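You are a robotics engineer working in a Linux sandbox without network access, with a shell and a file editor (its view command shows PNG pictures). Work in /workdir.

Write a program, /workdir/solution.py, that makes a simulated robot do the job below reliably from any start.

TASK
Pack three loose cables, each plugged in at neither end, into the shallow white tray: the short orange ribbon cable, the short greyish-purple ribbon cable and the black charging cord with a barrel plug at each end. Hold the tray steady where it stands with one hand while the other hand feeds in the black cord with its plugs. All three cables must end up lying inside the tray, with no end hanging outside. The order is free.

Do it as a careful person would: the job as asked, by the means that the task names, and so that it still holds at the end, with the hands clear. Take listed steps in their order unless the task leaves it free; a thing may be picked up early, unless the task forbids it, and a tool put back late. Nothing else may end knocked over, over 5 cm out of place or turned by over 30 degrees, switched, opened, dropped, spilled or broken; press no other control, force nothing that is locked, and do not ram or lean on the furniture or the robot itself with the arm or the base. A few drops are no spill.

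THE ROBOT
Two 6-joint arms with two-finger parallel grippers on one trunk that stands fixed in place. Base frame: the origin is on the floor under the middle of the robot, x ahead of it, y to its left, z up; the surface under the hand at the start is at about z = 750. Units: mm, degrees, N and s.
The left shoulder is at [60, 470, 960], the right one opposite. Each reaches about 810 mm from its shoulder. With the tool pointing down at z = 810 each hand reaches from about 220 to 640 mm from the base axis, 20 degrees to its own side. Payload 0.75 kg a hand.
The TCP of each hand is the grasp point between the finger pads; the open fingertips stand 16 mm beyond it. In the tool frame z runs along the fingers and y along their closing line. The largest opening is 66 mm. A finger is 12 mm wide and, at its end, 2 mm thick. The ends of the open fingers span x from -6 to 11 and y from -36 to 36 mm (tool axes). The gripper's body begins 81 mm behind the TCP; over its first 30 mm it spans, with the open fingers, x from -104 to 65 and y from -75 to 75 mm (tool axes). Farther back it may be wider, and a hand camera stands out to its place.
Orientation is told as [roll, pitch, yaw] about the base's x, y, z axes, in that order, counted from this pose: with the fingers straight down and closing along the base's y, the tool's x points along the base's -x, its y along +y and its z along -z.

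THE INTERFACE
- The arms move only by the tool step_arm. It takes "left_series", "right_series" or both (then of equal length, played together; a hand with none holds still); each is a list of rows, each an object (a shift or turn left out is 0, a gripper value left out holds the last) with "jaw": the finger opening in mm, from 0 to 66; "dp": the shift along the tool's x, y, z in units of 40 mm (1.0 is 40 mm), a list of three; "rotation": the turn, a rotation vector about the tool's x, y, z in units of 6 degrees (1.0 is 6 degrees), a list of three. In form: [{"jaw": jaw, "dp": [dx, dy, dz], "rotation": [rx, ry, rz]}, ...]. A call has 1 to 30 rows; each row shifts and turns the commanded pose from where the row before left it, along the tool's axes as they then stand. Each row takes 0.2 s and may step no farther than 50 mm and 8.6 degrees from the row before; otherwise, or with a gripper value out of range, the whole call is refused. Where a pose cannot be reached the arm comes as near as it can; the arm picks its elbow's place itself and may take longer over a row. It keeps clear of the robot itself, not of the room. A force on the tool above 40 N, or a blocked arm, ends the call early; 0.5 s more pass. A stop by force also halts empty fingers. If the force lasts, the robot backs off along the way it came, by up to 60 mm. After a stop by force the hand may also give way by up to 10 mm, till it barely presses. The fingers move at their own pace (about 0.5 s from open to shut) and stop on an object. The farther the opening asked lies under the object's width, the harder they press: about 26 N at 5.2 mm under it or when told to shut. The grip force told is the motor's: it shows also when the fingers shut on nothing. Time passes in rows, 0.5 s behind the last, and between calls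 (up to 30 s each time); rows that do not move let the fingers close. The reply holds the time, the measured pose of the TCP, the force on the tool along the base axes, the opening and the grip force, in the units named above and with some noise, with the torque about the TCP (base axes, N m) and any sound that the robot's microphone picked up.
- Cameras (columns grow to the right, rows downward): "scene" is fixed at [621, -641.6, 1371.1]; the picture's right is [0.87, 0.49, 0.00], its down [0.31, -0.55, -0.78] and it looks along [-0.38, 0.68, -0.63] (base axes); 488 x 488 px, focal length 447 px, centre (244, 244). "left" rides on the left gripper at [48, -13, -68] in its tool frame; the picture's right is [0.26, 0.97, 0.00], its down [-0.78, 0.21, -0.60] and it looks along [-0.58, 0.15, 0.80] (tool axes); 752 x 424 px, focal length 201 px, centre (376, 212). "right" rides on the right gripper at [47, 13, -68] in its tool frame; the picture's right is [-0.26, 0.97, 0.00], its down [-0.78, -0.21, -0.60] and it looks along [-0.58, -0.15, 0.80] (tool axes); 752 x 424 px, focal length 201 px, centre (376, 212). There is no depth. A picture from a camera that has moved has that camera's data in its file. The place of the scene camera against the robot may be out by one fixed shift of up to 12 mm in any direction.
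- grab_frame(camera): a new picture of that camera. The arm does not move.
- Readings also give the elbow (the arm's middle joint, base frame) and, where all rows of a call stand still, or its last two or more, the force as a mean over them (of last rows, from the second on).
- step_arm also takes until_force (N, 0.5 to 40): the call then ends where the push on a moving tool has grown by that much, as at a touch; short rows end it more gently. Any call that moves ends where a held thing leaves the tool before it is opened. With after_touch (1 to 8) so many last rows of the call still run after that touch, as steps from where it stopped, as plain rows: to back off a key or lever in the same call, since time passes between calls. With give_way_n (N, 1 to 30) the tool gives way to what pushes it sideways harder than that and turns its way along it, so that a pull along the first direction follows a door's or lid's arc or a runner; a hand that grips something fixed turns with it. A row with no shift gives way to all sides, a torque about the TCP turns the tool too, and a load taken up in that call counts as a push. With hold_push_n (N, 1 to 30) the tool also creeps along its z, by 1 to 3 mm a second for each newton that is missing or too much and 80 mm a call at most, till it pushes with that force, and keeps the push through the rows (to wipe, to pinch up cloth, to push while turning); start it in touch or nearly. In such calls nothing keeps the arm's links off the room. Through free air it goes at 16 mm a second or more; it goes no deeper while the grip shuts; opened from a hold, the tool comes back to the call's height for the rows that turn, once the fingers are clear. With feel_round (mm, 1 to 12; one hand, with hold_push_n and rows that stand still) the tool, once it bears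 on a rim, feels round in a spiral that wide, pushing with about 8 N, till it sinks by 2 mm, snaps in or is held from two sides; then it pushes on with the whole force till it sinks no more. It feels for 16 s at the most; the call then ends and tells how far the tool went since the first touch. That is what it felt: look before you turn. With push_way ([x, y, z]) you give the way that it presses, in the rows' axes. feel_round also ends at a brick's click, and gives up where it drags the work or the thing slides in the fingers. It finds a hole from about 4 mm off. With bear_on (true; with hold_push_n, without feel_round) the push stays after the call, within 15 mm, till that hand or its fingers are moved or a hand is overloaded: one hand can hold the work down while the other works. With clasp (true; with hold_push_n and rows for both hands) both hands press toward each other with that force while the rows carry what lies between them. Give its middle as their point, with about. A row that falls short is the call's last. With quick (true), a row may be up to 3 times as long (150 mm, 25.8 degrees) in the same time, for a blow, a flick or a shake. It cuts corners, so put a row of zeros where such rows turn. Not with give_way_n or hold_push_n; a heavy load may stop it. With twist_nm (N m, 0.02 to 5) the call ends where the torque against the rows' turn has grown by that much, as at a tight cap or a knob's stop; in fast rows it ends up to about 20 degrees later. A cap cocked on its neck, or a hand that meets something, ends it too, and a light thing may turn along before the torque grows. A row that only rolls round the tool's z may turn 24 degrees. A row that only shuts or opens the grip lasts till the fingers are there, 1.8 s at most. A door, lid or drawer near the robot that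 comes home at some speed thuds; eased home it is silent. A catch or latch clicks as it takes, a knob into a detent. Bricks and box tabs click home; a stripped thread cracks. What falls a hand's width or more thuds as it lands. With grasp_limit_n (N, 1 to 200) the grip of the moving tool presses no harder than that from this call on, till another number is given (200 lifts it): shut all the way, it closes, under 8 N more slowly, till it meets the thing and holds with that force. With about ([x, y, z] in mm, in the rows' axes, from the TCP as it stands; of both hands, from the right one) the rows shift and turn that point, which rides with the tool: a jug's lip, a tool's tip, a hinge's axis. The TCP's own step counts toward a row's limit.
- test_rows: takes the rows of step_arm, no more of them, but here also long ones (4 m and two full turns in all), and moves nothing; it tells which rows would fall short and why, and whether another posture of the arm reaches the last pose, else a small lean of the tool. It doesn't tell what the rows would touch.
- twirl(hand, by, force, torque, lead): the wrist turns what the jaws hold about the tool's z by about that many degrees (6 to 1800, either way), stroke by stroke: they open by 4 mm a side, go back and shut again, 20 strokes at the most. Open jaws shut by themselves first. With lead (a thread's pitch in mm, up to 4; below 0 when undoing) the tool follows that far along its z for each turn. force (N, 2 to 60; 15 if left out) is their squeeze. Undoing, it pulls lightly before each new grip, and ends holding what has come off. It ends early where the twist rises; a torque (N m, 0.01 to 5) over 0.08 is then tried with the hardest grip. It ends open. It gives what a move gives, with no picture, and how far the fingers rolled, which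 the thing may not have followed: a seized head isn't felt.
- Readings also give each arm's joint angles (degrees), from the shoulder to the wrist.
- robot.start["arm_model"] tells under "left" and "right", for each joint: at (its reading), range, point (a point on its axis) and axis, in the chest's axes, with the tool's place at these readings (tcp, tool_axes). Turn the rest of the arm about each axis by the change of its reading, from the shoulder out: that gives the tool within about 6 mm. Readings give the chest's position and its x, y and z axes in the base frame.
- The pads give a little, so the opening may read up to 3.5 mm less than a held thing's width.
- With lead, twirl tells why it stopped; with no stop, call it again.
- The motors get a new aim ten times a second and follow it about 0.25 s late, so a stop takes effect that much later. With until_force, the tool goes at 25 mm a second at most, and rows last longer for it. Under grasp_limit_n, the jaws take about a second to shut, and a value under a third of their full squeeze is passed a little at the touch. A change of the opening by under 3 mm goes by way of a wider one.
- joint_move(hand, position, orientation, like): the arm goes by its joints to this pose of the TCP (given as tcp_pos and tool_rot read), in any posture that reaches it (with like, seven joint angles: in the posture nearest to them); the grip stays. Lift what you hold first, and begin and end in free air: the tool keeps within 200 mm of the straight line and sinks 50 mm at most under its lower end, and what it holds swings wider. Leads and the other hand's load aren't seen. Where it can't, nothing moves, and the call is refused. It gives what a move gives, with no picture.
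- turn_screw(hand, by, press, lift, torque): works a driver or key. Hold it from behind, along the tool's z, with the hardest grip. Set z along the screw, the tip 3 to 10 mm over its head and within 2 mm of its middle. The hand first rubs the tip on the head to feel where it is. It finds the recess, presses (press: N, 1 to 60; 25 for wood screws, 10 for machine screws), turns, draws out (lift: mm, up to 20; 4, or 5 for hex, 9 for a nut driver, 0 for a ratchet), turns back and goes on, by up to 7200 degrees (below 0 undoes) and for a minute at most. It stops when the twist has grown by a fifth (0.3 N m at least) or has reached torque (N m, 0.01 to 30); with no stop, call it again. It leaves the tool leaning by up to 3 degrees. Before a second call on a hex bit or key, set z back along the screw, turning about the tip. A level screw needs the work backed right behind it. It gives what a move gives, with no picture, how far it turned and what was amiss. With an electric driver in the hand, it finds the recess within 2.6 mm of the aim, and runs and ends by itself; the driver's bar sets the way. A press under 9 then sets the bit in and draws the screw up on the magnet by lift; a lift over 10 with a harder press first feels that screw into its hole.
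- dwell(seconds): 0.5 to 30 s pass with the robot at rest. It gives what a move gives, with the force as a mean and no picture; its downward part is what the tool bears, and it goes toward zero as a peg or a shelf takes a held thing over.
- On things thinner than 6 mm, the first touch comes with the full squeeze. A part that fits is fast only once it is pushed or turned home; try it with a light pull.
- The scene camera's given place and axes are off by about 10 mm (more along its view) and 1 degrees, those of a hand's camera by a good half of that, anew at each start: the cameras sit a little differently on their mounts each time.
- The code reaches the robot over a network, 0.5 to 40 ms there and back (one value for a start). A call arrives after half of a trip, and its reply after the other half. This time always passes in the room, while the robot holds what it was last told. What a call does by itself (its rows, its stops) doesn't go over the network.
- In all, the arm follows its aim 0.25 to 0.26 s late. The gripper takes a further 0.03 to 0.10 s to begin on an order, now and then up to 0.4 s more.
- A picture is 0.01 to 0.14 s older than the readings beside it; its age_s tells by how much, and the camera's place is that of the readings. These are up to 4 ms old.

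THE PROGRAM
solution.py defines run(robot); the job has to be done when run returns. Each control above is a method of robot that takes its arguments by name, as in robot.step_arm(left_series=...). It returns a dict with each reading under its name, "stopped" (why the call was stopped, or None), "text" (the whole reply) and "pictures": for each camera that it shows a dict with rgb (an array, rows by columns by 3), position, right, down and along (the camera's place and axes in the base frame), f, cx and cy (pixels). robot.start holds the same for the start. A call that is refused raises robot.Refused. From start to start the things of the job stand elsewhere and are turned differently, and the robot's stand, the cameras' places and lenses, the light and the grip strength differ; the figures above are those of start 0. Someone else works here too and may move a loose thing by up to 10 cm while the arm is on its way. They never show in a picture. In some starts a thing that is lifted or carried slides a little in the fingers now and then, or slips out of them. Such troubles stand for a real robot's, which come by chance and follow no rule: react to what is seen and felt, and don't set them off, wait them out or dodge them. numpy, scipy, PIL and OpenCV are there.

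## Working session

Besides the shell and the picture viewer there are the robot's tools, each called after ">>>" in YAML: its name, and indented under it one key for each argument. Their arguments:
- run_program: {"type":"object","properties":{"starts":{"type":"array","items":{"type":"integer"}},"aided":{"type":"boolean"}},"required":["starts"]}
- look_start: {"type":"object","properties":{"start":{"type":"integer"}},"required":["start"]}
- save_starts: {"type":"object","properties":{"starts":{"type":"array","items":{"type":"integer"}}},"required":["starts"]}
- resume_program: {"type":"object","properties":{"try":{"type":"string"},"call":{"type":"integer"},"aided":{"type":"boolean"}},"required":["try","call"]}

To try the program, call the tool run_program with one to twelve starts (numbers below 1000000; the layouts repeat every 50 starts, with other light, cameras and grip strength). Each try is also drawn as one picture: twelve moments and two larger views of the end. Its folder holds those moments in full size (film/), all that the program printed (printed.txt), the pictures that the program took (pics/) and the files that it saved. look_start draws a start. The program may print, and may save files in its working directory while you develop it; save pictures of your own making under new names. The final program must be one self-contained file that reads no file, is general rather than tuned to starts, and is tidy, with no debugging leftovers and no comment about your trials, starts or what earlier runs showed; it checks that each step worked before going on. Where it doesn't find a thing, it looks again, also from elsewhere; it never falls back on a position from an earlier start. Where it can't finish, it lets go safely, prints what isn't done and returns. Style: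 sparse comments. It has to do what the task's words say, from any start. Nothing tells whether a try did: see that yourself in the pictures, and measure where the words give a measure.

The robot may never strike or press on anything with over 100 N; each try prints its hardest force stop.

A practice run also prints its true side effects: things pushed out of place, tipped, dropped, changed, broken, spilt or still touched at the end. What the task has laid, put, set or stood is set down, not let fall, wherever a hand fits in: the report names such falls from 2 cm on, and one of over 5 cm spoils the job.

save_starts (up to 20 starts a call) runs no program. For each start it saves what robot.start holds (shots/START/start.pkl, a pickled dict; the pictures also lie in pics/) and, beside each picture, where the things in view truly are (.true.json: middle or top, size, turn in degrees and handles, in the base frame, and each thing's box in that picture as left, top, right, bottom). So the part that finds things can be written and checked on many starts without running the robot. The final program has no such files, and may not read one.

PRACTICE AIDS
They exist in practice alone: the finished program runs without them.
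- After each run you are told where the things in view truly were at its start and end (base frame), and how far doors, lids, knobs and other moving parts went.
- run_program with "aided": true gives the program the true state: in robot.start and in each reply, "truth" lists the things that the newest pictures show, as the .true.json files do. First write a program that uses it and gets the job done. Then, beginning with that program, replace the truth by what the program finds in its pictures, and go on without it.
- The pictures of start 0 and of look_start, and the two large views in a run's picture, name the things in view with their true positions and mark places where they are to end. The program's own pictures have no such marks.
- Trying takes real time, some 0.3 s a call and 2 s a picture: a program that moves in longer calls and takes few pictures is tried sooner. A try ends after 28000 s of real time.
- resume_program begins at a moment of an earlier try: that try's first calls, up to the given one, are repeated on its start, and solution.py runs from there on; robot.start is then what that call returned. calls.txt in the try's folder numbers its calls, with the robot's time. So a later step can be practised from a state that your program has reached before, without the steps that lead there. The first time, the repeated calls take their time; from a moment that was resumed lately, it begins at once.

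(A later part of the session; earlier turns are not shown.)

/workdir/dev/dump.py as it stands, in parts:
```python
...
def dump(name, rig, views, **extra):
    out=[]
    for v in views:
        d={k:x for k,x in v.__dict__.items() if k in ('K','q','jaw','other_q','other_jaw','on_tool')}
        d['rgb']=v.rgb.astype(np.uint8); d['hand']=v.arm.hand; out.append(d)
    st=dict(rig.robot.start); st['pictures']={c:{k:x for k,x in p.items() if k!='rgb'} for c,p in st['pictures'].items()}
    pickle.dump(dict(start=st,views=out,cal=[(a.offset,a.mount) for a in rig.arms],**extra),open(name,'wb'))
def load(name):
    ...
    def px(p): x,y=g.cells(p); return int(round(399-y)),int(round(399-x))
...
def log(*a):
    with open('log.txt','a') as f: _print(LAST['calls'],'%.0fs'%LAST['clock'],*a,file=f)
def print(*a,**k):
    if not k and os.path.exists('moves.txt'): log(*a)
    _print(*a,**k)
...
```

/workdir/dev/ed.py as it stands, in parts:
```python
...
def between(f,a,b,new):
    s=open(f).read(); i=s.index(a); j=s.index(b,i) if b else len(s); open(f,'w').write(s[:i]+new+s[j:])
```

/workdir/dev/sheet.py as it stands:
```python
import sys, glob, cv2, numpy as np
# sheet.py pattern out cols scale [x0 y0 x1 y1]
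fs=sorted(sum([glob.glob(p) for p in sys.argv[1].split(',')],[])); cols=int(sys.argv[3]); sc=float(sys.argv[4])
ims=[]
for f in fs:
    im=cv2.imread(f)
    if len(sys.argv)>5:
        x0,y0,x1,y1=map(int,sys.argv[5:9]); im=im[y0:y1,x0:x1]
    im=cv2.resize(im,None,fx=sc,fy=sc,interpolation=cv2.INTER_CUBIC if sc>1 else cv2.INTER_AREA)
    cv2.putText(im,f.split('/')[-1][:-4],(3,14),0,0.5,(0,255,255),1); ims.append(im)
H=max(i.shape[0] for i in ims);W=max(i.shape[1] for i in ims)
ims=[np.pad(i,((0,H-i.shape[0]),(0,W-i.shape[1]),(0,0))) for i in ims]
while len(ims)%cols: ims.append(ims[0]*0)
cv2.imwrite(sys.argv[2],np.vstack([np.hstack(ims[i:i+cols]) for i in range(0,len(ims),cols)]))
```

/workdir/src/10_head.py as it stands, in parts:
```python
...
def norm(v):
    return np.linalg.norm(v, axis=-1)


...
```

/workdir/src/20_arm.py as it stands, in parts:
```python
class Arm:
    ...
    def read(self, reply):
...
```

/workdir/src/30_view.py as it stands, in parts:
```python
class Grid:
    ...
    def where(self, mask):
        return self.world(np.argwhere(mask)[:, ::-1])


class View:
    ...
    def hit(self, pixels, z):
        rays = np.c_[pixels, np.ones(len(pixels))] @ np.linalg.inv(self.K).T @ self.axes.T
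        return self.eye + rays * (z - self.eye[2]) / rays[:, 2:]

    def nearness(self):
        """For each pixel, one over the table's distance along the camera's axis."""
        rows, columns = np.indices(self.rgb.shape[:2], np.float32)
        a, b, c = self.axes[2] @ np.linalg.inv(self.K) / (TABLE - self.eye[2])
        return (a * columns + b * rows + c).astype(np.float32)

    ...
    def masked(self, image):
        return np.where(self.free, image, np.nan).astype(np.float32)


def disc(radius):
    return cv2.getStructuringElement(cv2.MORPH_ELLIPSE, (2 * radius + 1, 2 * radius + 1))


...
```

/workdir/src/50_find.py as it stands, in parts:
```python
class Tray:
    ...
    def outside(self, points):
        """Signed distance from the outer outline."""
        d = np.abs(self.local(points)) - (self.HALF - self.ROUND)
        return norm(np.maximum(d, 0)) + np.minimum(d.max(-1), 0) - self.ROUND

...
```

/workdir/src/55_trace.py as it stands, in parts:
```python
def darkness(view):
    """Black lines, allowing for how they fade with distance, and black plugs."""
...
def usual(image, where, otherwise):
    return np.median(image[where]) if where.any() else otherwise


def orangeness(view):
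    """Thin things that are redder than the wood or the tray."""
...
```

View /workdir/v/s.png

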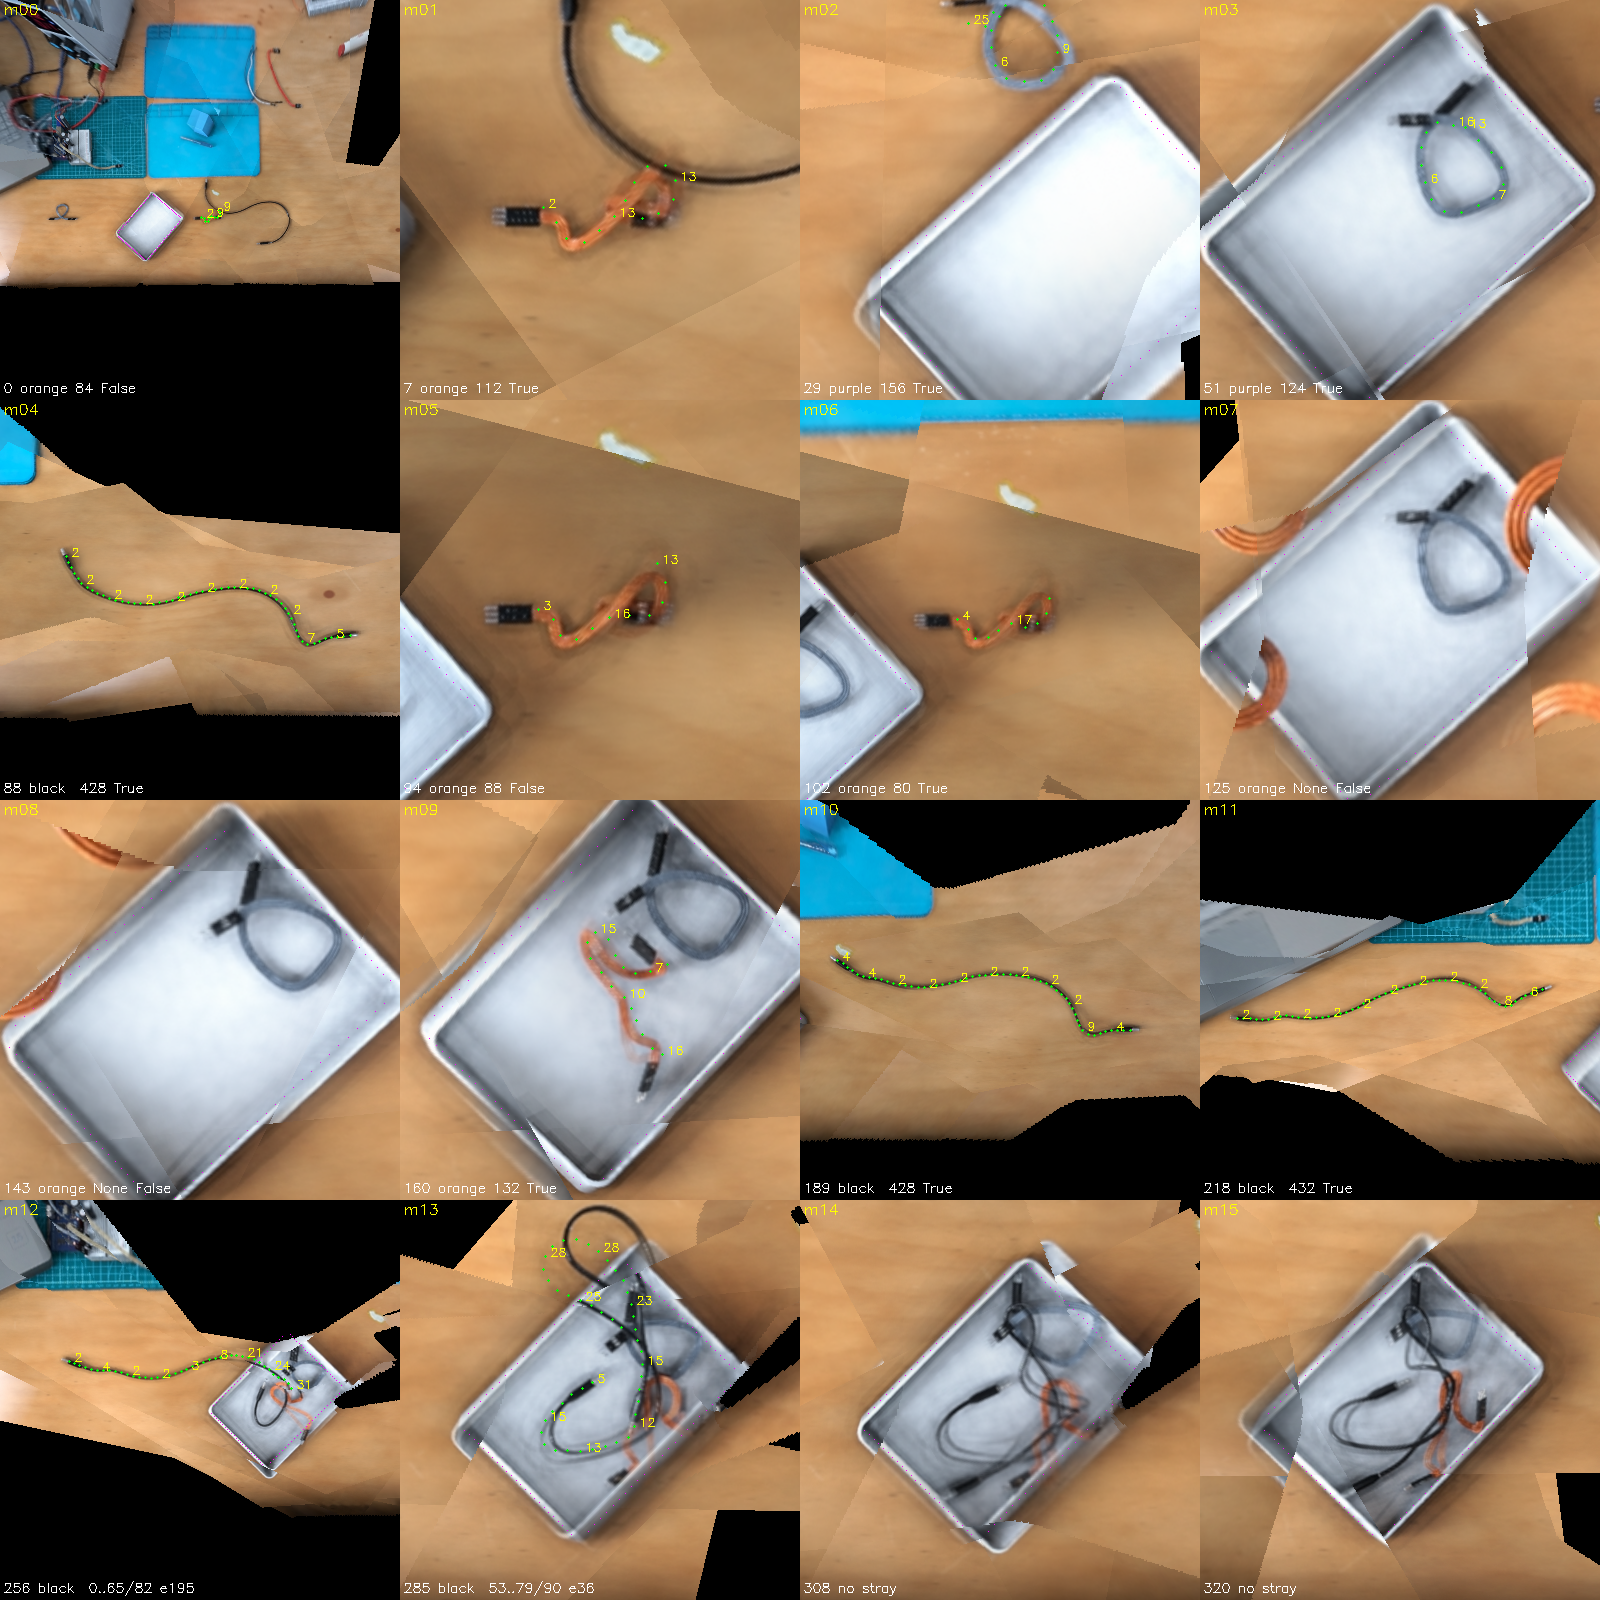

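```bash
cd /workdir; ls runs/017_start5/pics | grep png | head -12 | tr '\n' ' '; ls runs/017_start5/film; sed -n '/^1[34][0-9] r/p;/^1[56][0-9] r/p' runs/017_start10/moves.txt; python3 dev/sheet.py 'runs/017_start5/film/0[0-2]*.png,runs/017_start5/pics/01[0-9]_left.png,runs/017_start5/pics/02[0-6]_left.png' v/s.png 3 0.8
```

```text
000_left.png 000_right.png 000_scene.png 004_right.png 007_right.png 009_right.png 013_left.png 029_left.png 032_left.png 035_left.png 037_left.png 040_left.png 00_0s.png
01_54s.png
02_82s.png
03_111s.png
04_140s.png
05_181s.png
06_242s.png
07_318s.png
08_398s.png
09_498s.png
10_639s.png
11_762s.png
142 r 19 goal [408.6 111.2 811.9] err [-1.6  0.1 -0.6] F [-14.8 -17.7   6.4] w 21.5  
144 r 5 goal [406.  134.2 785.6] err [ 0.2 -2.1  0.4] F [-15.9 -20.4   7.5] w 21.5  
145 r 6 goal [406.  134.2 767.6] err [1.  0.3 0.1] F [-16.5 -19.8   8.7] w 21.5  
146 r 5 goal [406.  134.2 767.6] err [ 1.4  0.8 -0.2] F [-13.8 -16.3   8.3] w 0.1 {'grasp_limit_n': 8} 
147 r 1 goal [406.  134.2 767.6] err [ 1.9  0.6 -0.3] F [-13.2 -16.4   6.5] w 0.1 {'grasp_limit_n': 200} 
148 r 2 goal [406.  134.2 767.6] err [ 1.9  0.9 -0.1] F [-3.8 -3.1  4.7] w 17.1  
149 r 5 goal [406.5 130.4 783.1] err [-0.9  0.8  2.9] F [ 18.2  22.7 -10.8] w 17.1  
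150 r 5 goal [409.  108.1 818. ] err [-0.5  0.9  0.8] F [16.1 20.1 -8.8] w 17.1  
151 r 18 goal [ 340. -280.  930.] err [-0.8  1.8 -1.3] F [11.6  9.3 -0.8] w 17.1  
161 r 22 goal [276.1 107.  811.9] err [ 1.7 -0.3 -2.2] F [-11.2 -16.4   7. ] w 22.0  
163 r 5 goal [266.5 128.  785.6] err [-0.5 -0.1 -0.7] F [ -8.6 -17.4   6.8] w 22.0  
164 r 6 goal [266.5 128.  767.6] err [-0.9  1.2  0.5] F [ -9.8 -15.5   7.3] w 22.0  
165 r 5 goal [266.5 128.  767.6] err [0.9 2.8 0.9] F [-3.3 -5.1  4.1] w 2.6 {'grasp_limit_n': 8} 
166 r 1 goal [266.5 128.  767.6] err [0.9 3.  0.9] F [-3.2 -5.4  4.5] w 2.0 {'grasp_limit_n': 200} 
```

View /workdir/v/s.png

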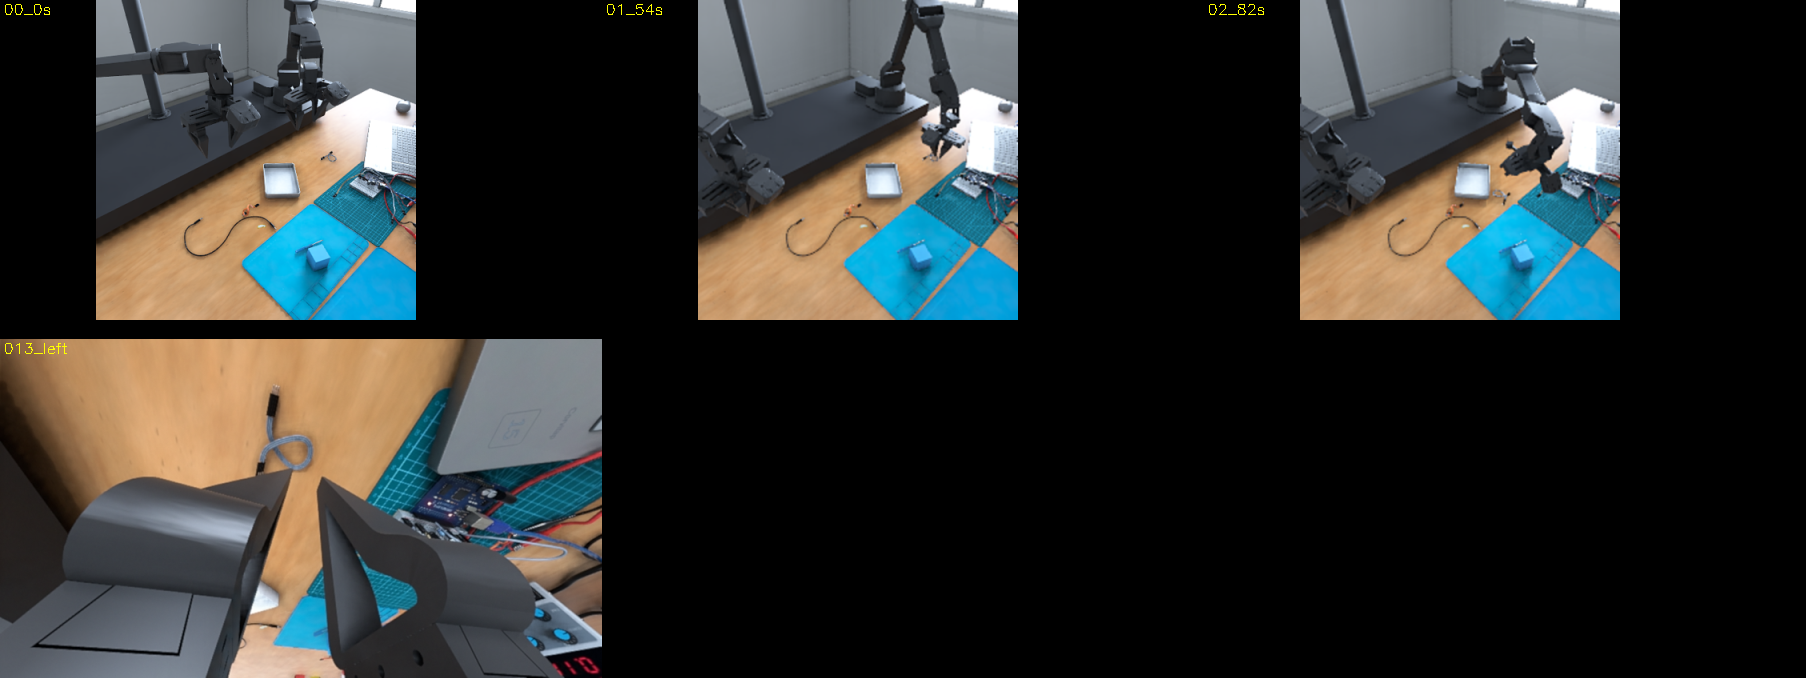

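```bash
cd /workdir; ls runs/017_start10/film; ls runs/017_start10/pics | grep png | sed -n 40,70p | tr '\n' ' '; python3 dev/sheet.py 'runs/017_start10/m0[1-9].png,runs/017_start10/film/0[5-8]*.png' v/s.png 5 0.8
```

```text
00_0s.png
01_26s.png
02_76s.png
03_105s.png
04_139s.png
05_173s.png
06_206s.png
07_260s.png
08_325s.png
09_414s.png
10_517s.png
11_634s.png
155_left.png 158_left.png 161_left.png 164_left.png 166_left.png 170_left.png 173_right.png 184_left.png 186_left.png 189_left.png 191_left.png 194_right.png 201_left.png 225_left.png 227_left.png 229_left.png 231_left.png 233_left.png 235_left.png 253_left.png 255_left.png 257_left.png 259_left.png 261_left.png 264_left.png 282_left.png 284_left.png 286_left.png 289_left.png 292_left.png 305_left.png 
```

View /workdir/v/s.png

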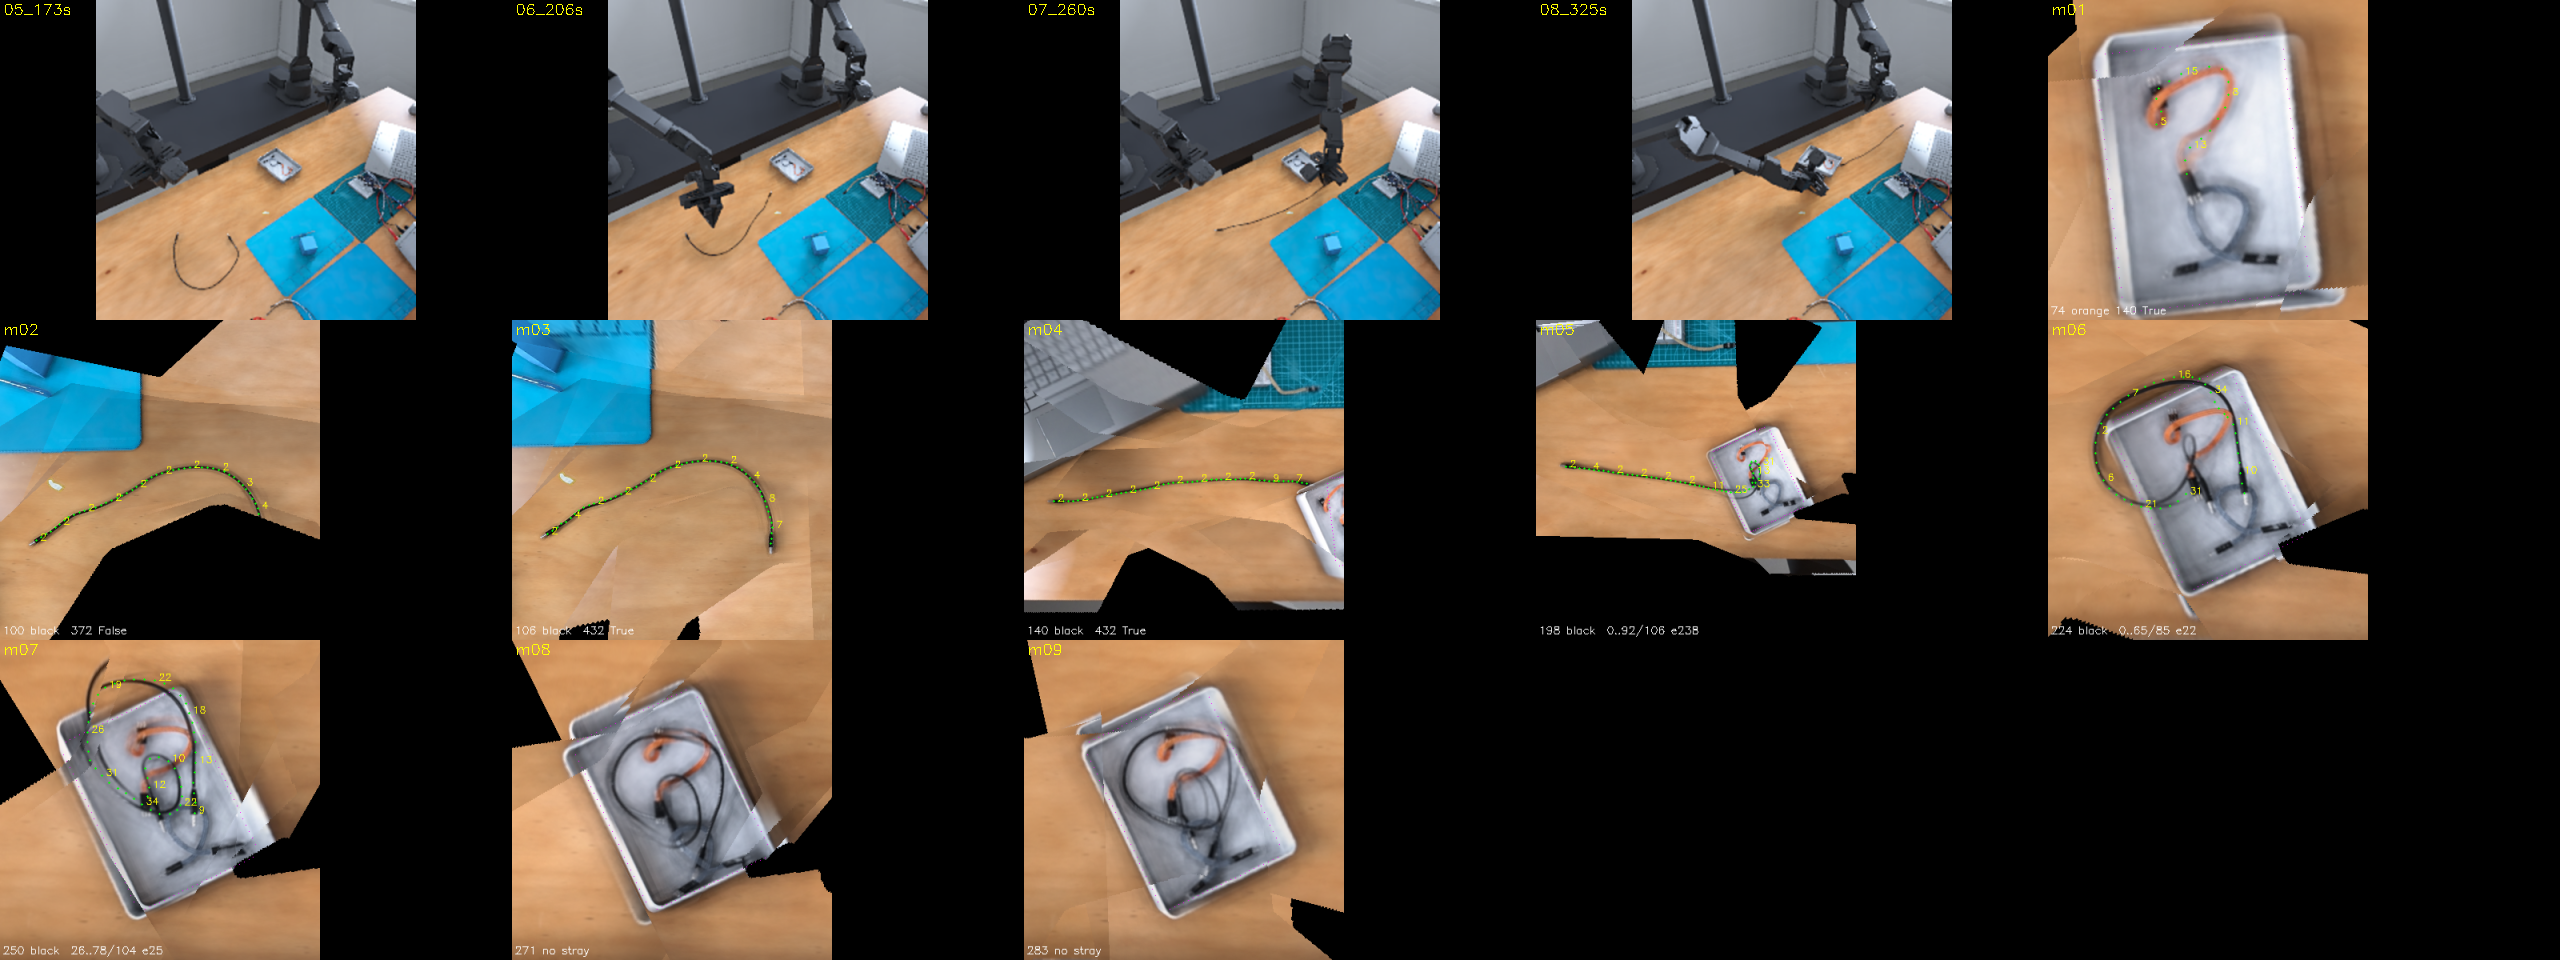

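```bash
cd /workdir; python3 dev/sheet.py 'runs/017_start6/m0[6-9].png,runs/017_start6/m1[0-369].png,runs/017_start6/m2*.png' v/s.png 5 0.9; ls runs/017_start6/stage*
```

```text
runs/017_start6/stage_101_fetch.pkl
runs/017_start6/stage_128_fetch.pkl
runs/017_start6/stage_159_hold.pkl
runs/017_start6/stage_166_feed.pkl
runs/017_start6/stage_194_feed.pkl
runs/017_start6/stage_220_feed.pkl
runs/017_start6/stage_245_feed.pkl
runs/017_start6/stage_25_stow.pkl
runs/017_start6/stage_266_feed.pkl
runs/017_start6/stage_275_feed.pkl
runs/017_start6/stage_283_feed.pkl
runs/017_start6/stage_304_hold.pkl
runs/017_start6/stage_313_feed.pkl
runs/017_start6/stage_321_feed.pkl
runs/017_start6/stage_329_feed.pkl
runs/017_start6/stage_349_hold.pkl
runs/017_start6/stage_356_feed.pkl
runs/017_start6/stage_377_feed.pkl
runs/017_start6/stage_385_feed.pkl
runs/017_start6/stage_407_hold.pkl
runs/017_start6/stage_416_feed.pkl
runs/017_start6/stage_47_stow.pkl
runs/017_start6/stage_75_stow.pkl
```

View /workdir/v/s.png

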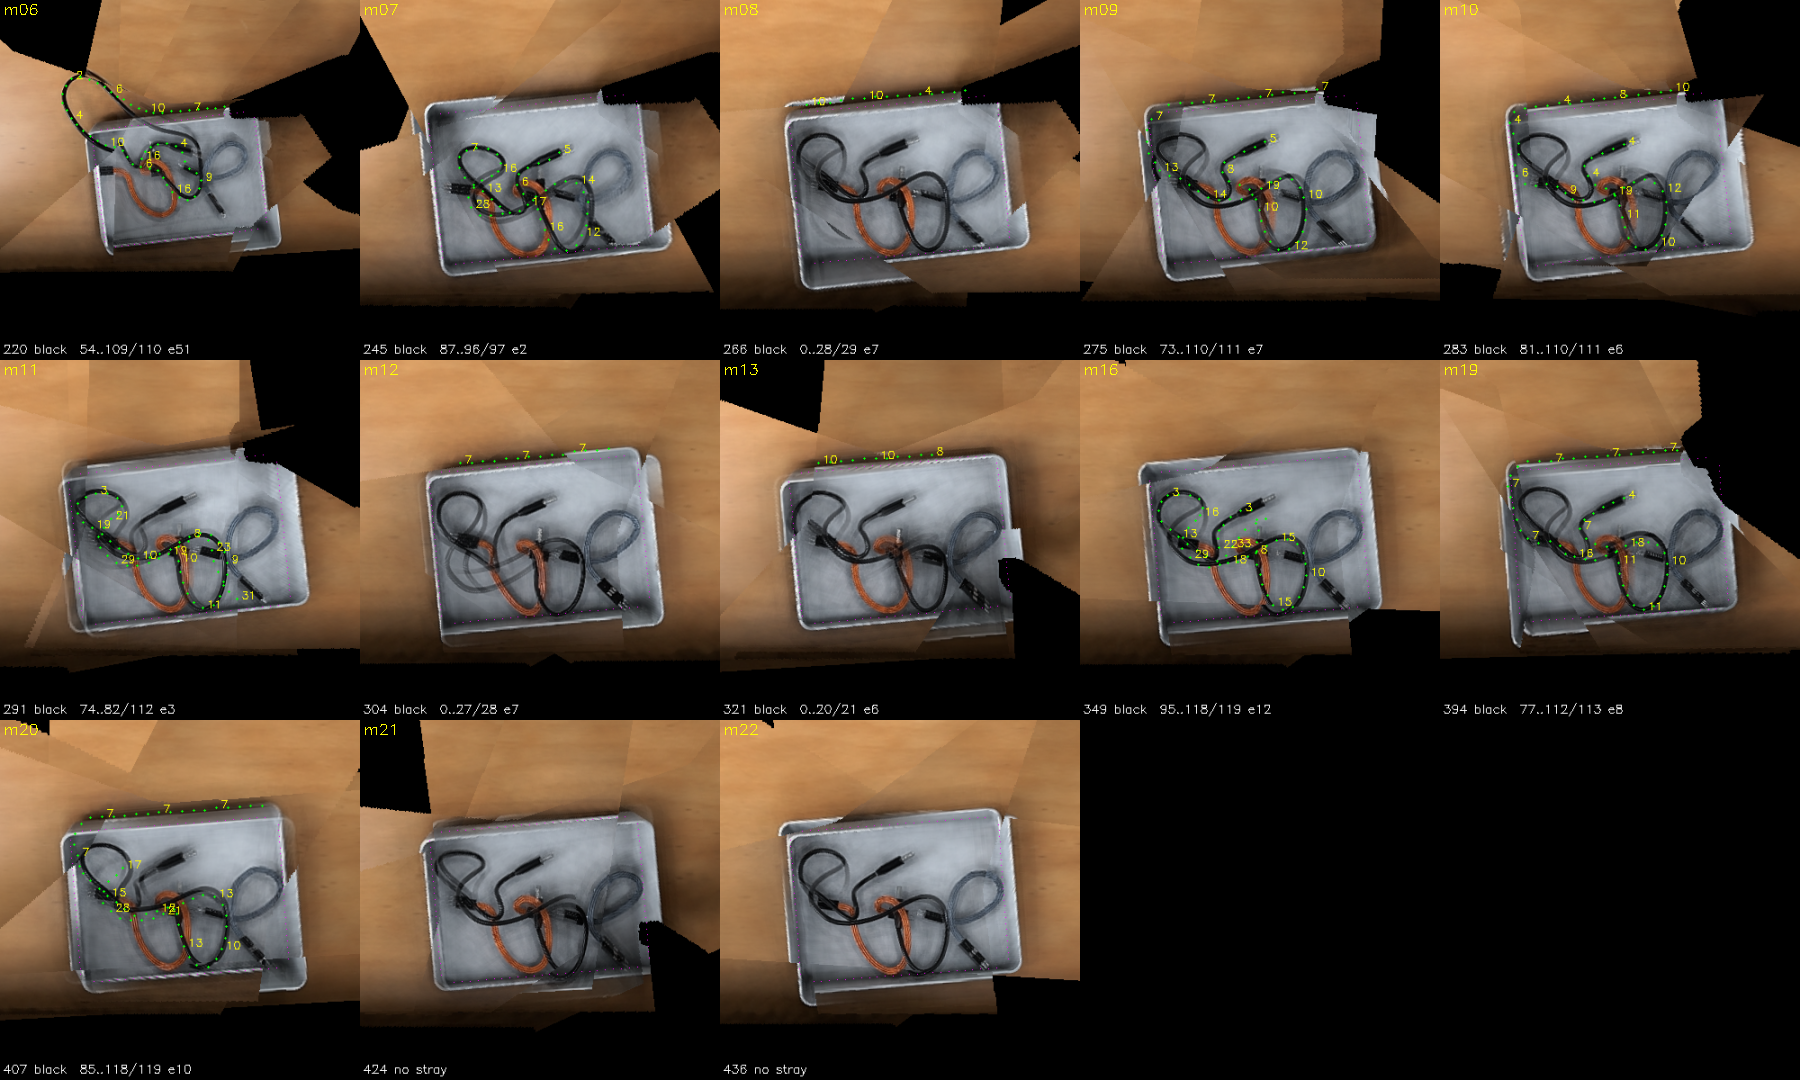

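```bash
cd /workdir; cat dev/t_det.py; cat dev/t_f.py; cat dev/t_st.py; python3 dev/t_det.py runs/017_start6/v12.pkl:d runs/017_start6/v08.pkl:d
```

```text
import sys,glob
exec(''.join(open(f).read() for f in sorted(glob.glob('/workdir/src/*.py')))+open('/workdir/dev/dump.py').read())
rows=[]
for a in sys.argv[1:]:
    f,k=a.split(':'); rig,V,D=load(f); tray=Tray(*D['tray']); kind={'o':orangeness,'p':purpleness,'d':darkness}[k]
    T=[]
    for v in V[:4]:
        if hasattr(v,'outline'): v.outline(tray)
        c=v.project(tray.centre).astype(int); M=np.float32([[1,0,100-c[0]],[0,1,100-c[1]]])
        T+=[cv2.warpAffine(x.astype(np.uint8),M,(200,200)) for x in (v.rgb[...,::-1],np.dstack([np.nan_to_num(v.masked(kind(v)))*255]*3))]
    rows.append(np.hstack(T+[np.zeros((200,200,3),np.uint8)]*(8-len(T))))
cv2.imwrite('v/s.png',np.vstack(rows))
import sys,glob
exec(''.join(open(f).read() for f in sorted(glob.glob('/workdir/src/*.py')))+open('/workdir/dev/dump.py').read())
T=[]
for a in sys.argv[1:]:
    f,k=a.split(':'); rig,V,D=load(f); tray=Tray(*D['tray']); kind,L,b={'o':(orangeness,140,40),'p':(purpleness,140,40),'d':(darkness,430,32)}[k[0]]
    R=D['region']; t=time.time(); F=Field(V,kind,R.min(0)-60,R.max(0)+60,tray); t1=time.time(); lv=0.13 if len(k)>1 else 0.25; tr=traces(F,1.1*L,b,lv); tr=tr or [(0,R[:2])]; tr[0]=(tr[0][0],bridged(F,[p for s,p in tr if s>3] or [tr[0][1]],1.1*L,lv))
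    print(a,len(V),[(float(round(s,1)),len(p)*4) for s,p in tr],'%.1f %.1f'%(t1-t,time.time()-t1))
    im=np.dstack([(F.value.max(0)*255).clip(0,255).astype(np.uint8)]*3); im=cv2.resize(im,None,fx=3,fy=3)
    for (s,p),col in zip(tr[:3],((0,255,0),(0,0,255),(255,100,0))):
        for q in p: cv2.circle(im,tuple(int(x) for x in F.grid.cells(q)*3+1),1,col,-1)
    P=np.vstack([p for s,p in tr[:2]]) if tr else R; lo=np.maximum(F.grid.cells(P.min(0)-25)*3,0).astype(int); hi=(F.grid.cells(P.max(0)+25)*3).astype(int)
    im=im[lo[1]:hi[1],lo[0]:hi[0]].transpose(1,0,2)[::-1,::-1]; s=min(800/im.shape[1],400/im.shape[0]); im=cv2.resize(im,None,fx=s,fy=s)
    c=np.zeros((400,800,3),np.uint8); c[:im.shape[0],:im.shape[1]]=im; T.append(c)
T+=[T[0]*0]*(len(T)%2)
cv2.imwrite('v/s.png',np.vstack([np.hstack(T[i:i+2]) for i in range(0,len(T),2)]))
exec(open("solution.py").read())
import sys,glob
os.makedirs('v/t',exist_ok=True)
files=sum([sorted(glob.glob(os.path.abspath(g))) for g in sys.argv[1].split(',')],[])
for f in glob.glob('v/t/*'): os.remove(f)
os.chdir('v/t')
for f in files:
    rig,V,D=load(f); sc=Scene(rig); sc.tray=Tray(*D['tray'])
    n=f.split('start')[-1].split('/')[0].split('_')[0]
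    if LAST.get('n')!=n:
        V0=load(f'/workdir/cal/{n}.pkl')[1][-16:]; wood=plain(grounds(V0,sc.ground,sc.tray)[0],sc.ground)
        LAST['n']=n; LAST['w']=4*(ndimage.distance_transform_edt(wood) - ndimage.distance_transform_edt(~wood)) + 6
    sc.wood=LAST['w']
    S=[sc.stray(c,V,D['region'],Tray.RIM+6) for c in sc.cables]
    txt=' '.join('-' if s is None else '%d..%d/%d e%.0f'%(s.first,s.last,len(s.points),s.excess[s.first:s.last+1].max()) for s in S)
    print(f[-24:],txt); show(V,D['c'],D['r'],[s and s.points for s in S],sc.tray,txt)
```

View /workdir/v/s.png

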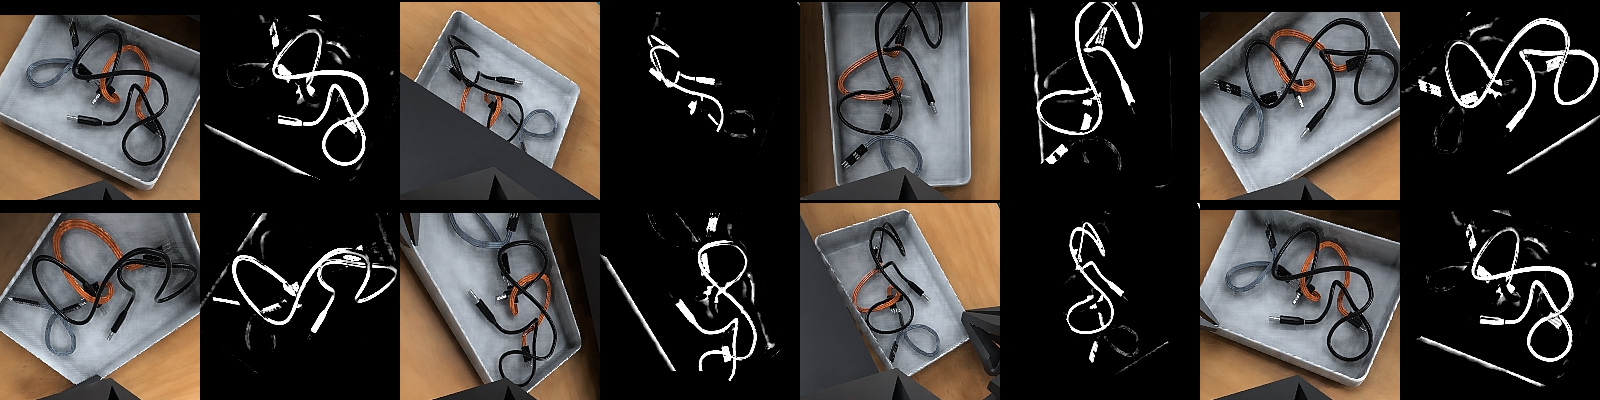

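```bash
cd /workdir; cat > dev/t_sh.py <<'E'
import sys,glob
exec(''.join(open(f).read() for f in sorted(glob.glob('/workdir/src/*.py')))+open('/workdir/dev/dump.py').read())
T=[]
for f in sys.argv[1:]:
    rig,V,D=load(f); tray=Tray(*D['tray'])
    for v in V[:4]:
        d=np.nan_to_num(v.masked(darkness(v))); px=np.argwhere(d>0.6)[:,::-1].astype(float)
        P=v.hit(px,752); dep=tray.outside(P); ok=norm(P-tray.centre)<130
        c=cv2.GaussianBlur(v.rgb,(0,0),0.6)[px[:,1].astype(int),px[:,0].astype(int)]
        foot=ok&(np.abs(dep-1)<4); ins=ok&(dep<-12)
        print(f[-20:],foot.sum(),np.percentile(c[foot],[10,50],axis=0).ravel() if foot.any() else '',ins.sum(),np.percentile(c[ins],[50,90],axis=0).ravel() if ins.any() else '')
        if foot.sum()>60 and len(T)<6:
            x,y=np.median(px[foot],0).astype(int); M=np.float32([[1,0,40-x],[0,1,40-y]])
            T.append(cv2.resize(cv2.warpAffine((v.rgb[...,::-1]*1.5).clip(0,255).astype(np.uint8),M,(80,80)),None,fx=4,fy=4,interpolation=0))
cv2.imwrite('v/s.png',np.hstack(T))
E
python3 dev/t_sh.py runs/017_start6/v12.pkl runs/017_start6/v08.pkl runs/017_start10/v06.pkl runs/017_start5/v13.pkl
```

```text
s/017_start6/v12.pkl 387 [12.6 13.1 12.5 38.2 27.3 17.4] 1986 [18.1 18.3 19.7 39.4 40.2 43.3]
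s/017_start6/v12.pkl 12 [29.3 30.3 32.  34.  36.2 38.6] 863 [22.  22.1 24.  47.8 49.3 52.7]
s/017_start6/v12.pkl 379 [11.6 12.6 13.6 34.1 33.2 34.7] 1712 [16.9 16.7 17.8 36.8 36.2 38.8]
s/017_start6/v12.pkl 515 [13.1 13.9 13.7 38.5 27.7 19.5] 2152 [18.6 19.1 20.6 41.9 41.7 44.9]
s/017_start6/v08.pkl 96 [34.  32.4 32.3 41.4 40.  41.2] 2005 [17.5 17.7 19.1 36.7 38.2 40.6]
s/017_start6/v08.pkl 456 [27.1 16.8  8.5 34.3 23.  14.1] 1578 [17.3 17.9 19.3 43.  43.1 45.7]
s/017_start6/v08.pkl 93 [14.  14.6 15.9 24.5 24.9 24.8] 984 [24.7 24.3 26.1 47.9 48.3 52.3]
s/017_start6/v08.pkl 417 [18.2 17.1 10.9 38.8 25.9 15.6] 2007 [19.5 19.7 20.9 42.7 43.5 47. ]
/017_start10/v06.pkl 85 [35.6 24.9 20.7 50.1 39.7 35.8] 753 [44.3 44.4 50.4 71.7 72.  80.8]
/017_start10/v06.pkl 159 [22.9 20.4 20.  29.5 25.8 27.3] 729 [43.5 42.1 46.7 72.8 71.  79.5]
/017_start10/v06.pkl 143 [33.6 32.4 33.1 50.6 44.9 47.8] 438 [55.8 56.8 64.2 86.2 84.9 94.4]
/017_start10/v06.pkl 10 [43.1 34.8 30.8 47.9 47.7 52.8] 866 [38.6 39.6 45.  58.6 59.7 67.8]
s/017_start5/v13.pkl 137 [34.2 34.3 35.3 43.6 43.4 47.4] 829 [35.3 37.8 42.9 59.9 64.4 71.1]
s/017_start5/v13.pkl 17 [44.9 48.  53.6 51.8 55.7 62.1] 525 [56.  58.  65.  79.7 83.8 93.9]
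s/017_start5/v13.pkl 60 [21.7 22.8 24.9 32.6 30.7 34.3] 990 [35.8 38.  43.2 58.5 62.5 70.1]
s/017_start5/v13.pkl 94 [17.9 19.2 21.3 21.4 22.9 25.6] 860 [36.7 39.5 45.5 60.1 65.5 73.3]
```

View /workdir/v/s.png

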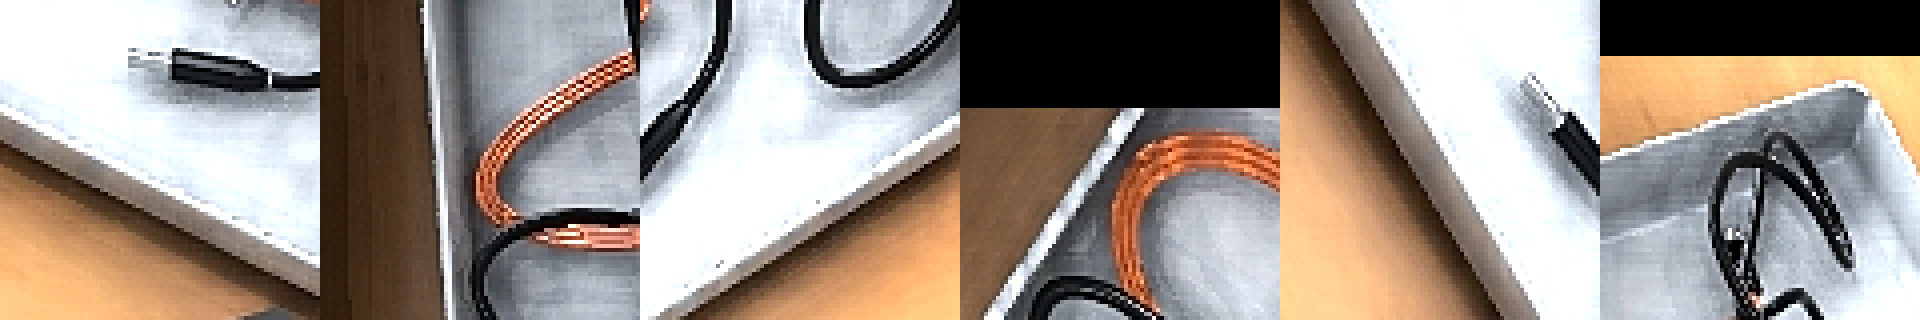

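```bash
cd /workdir; cat dev/ed.py; cat > /tmp/e.py <<'E'
exec(open('dev/ed.py').read())
between('src/55_trace.py','def darkness(view):','def orangeness(view):','''def usual(image, where, otherwise):
    return np.median(image[where]) if where.any() else otherwise


def darkness(view):
    """Black lines, allowing for how they fade with distance, and black plugs; the tray's shadow is brown."""
    top = cv2.GaussianBlur(view.rgb.max(2), (0, 0), 0.6)
    close, wide = (cv2.morphologyEx(top, cv2.MORPH_CLOSE, disc(r)) for r in (4, 8))
    around = np.minimum(close, cv2.medianBlur(top.astype(np.uint8), 13) + 4.0)
    line = (around - top) / np.maximum(around - 22, 45) / np.clip(165 * view.nearness(), 0.45, 0.78)
    dark = np.maximum((line - 0.35) / 0.55, (0.42 - (top + 4) / (wide + 4)) / 0.18).clip(0, 1)
    r, _, b = np.moveaxis(cv2.GaussianBlur(np.log(view.rgb + 4), (0, 0), 0.6), -1, 0)
    brown = (r - b) / usual(r - b, (r - b > 0.35) & view.free, 0.7)
    by_tray = cv2.dilate(view.on_tray.astype(np.uint8), disc(7)) > 0
    return dark * np.where(by_tray, np.clip((0.8 - brown) / 0.25, 0, 1), 1)


''')
E
python3 /tmp/e.py; sed -n 1,28p src/55_trace.py; python3 dev/t_det.py runs/017_start6/v12.pkl:d runs/017_start6/v08.pkl:d runs/017_start10/v06.pkl:d runs/017_start5/v13.pkl:d runs/017_start6/v06.pkl:d runs/017_start9/v07.pkl:d
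```

```text
def sub(f,a,b):
    s=open(f).read(); assert s.count(a)==1,(f,a,s.count(a)); open(f,'w').write(s.replace(a,b))
def between(f,a,b,new):
    s=open(f).read(); i=s.index(a); j=s.index(b,i) if b else len(s); open(f,'w').write(s[:i]+new+s[j:])


def usual(image, where, otherwise):
    return np.median(image[where]) if where.any() else otherwise


def darkness(view):
    """Black lines, allowing for how they fade with distance, and black plugs; the tray's shadow is brown."""
    top = cv2.GaussianBlur(view.rgb.max(2), (0, 0), 0.6)
    close, wide = (cv2.morphologyEx(top, cv2.MORPH_CLOSE, disc(r)) for r in (4, 8))
    around = np.minimum(close, cv2.medianBlur(top.astype(np.uint8), 13) + 4.0)
    line = (around - top) / np.maximum(around - 22, 45) / np.clip(165 * view.nearness(), 0.45, 0.78)
    dark = np.maximum((line - 0.35) / 0.55, (0.42 - (top + 4) / (wide + 4)) / 0.18).clip(0, 1)
    r, _, b = np.moveaxis(cv2.GaussianBlur(np.log(view.rgb + 4), (0, 0), 0.6), -1, 0)
    brown = (r - b) / usual(r - b, (r - b > 0.35) & view.free, 0.7)
    by_tray = cv2.dilate(view.on_tray.astype(np.uint8), disc(7)) > 0
    return dark * np.where(by_tray, np.clip((0.8 - brown) / 0.25, 0, 1), 1)


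def orangeness(view):
    """Thin things that are redder than the wood or the tray."""
    r, g, b = np.moveaxis(cv2.GaussianBlur(np.log(view.rgb + 12), (0, 0), 1.0), -1, 0)
    red = r - g
    least = np.where(view.on_tray, usual(red, view.on_tray, 0) + 0.08, usual(red, (r - b > 0.4) & view.free, 0.3) - 0.03)
    ground = np.maximum(cv2.morphologyEx(red, cv2.MORPH_OPEN, disc(9)), least)
    return np.clip((red - ground - 0.05) / 0.2, 0, 1) * np.clip((r - np.log(55)) / 0.4, 0, 1)
```

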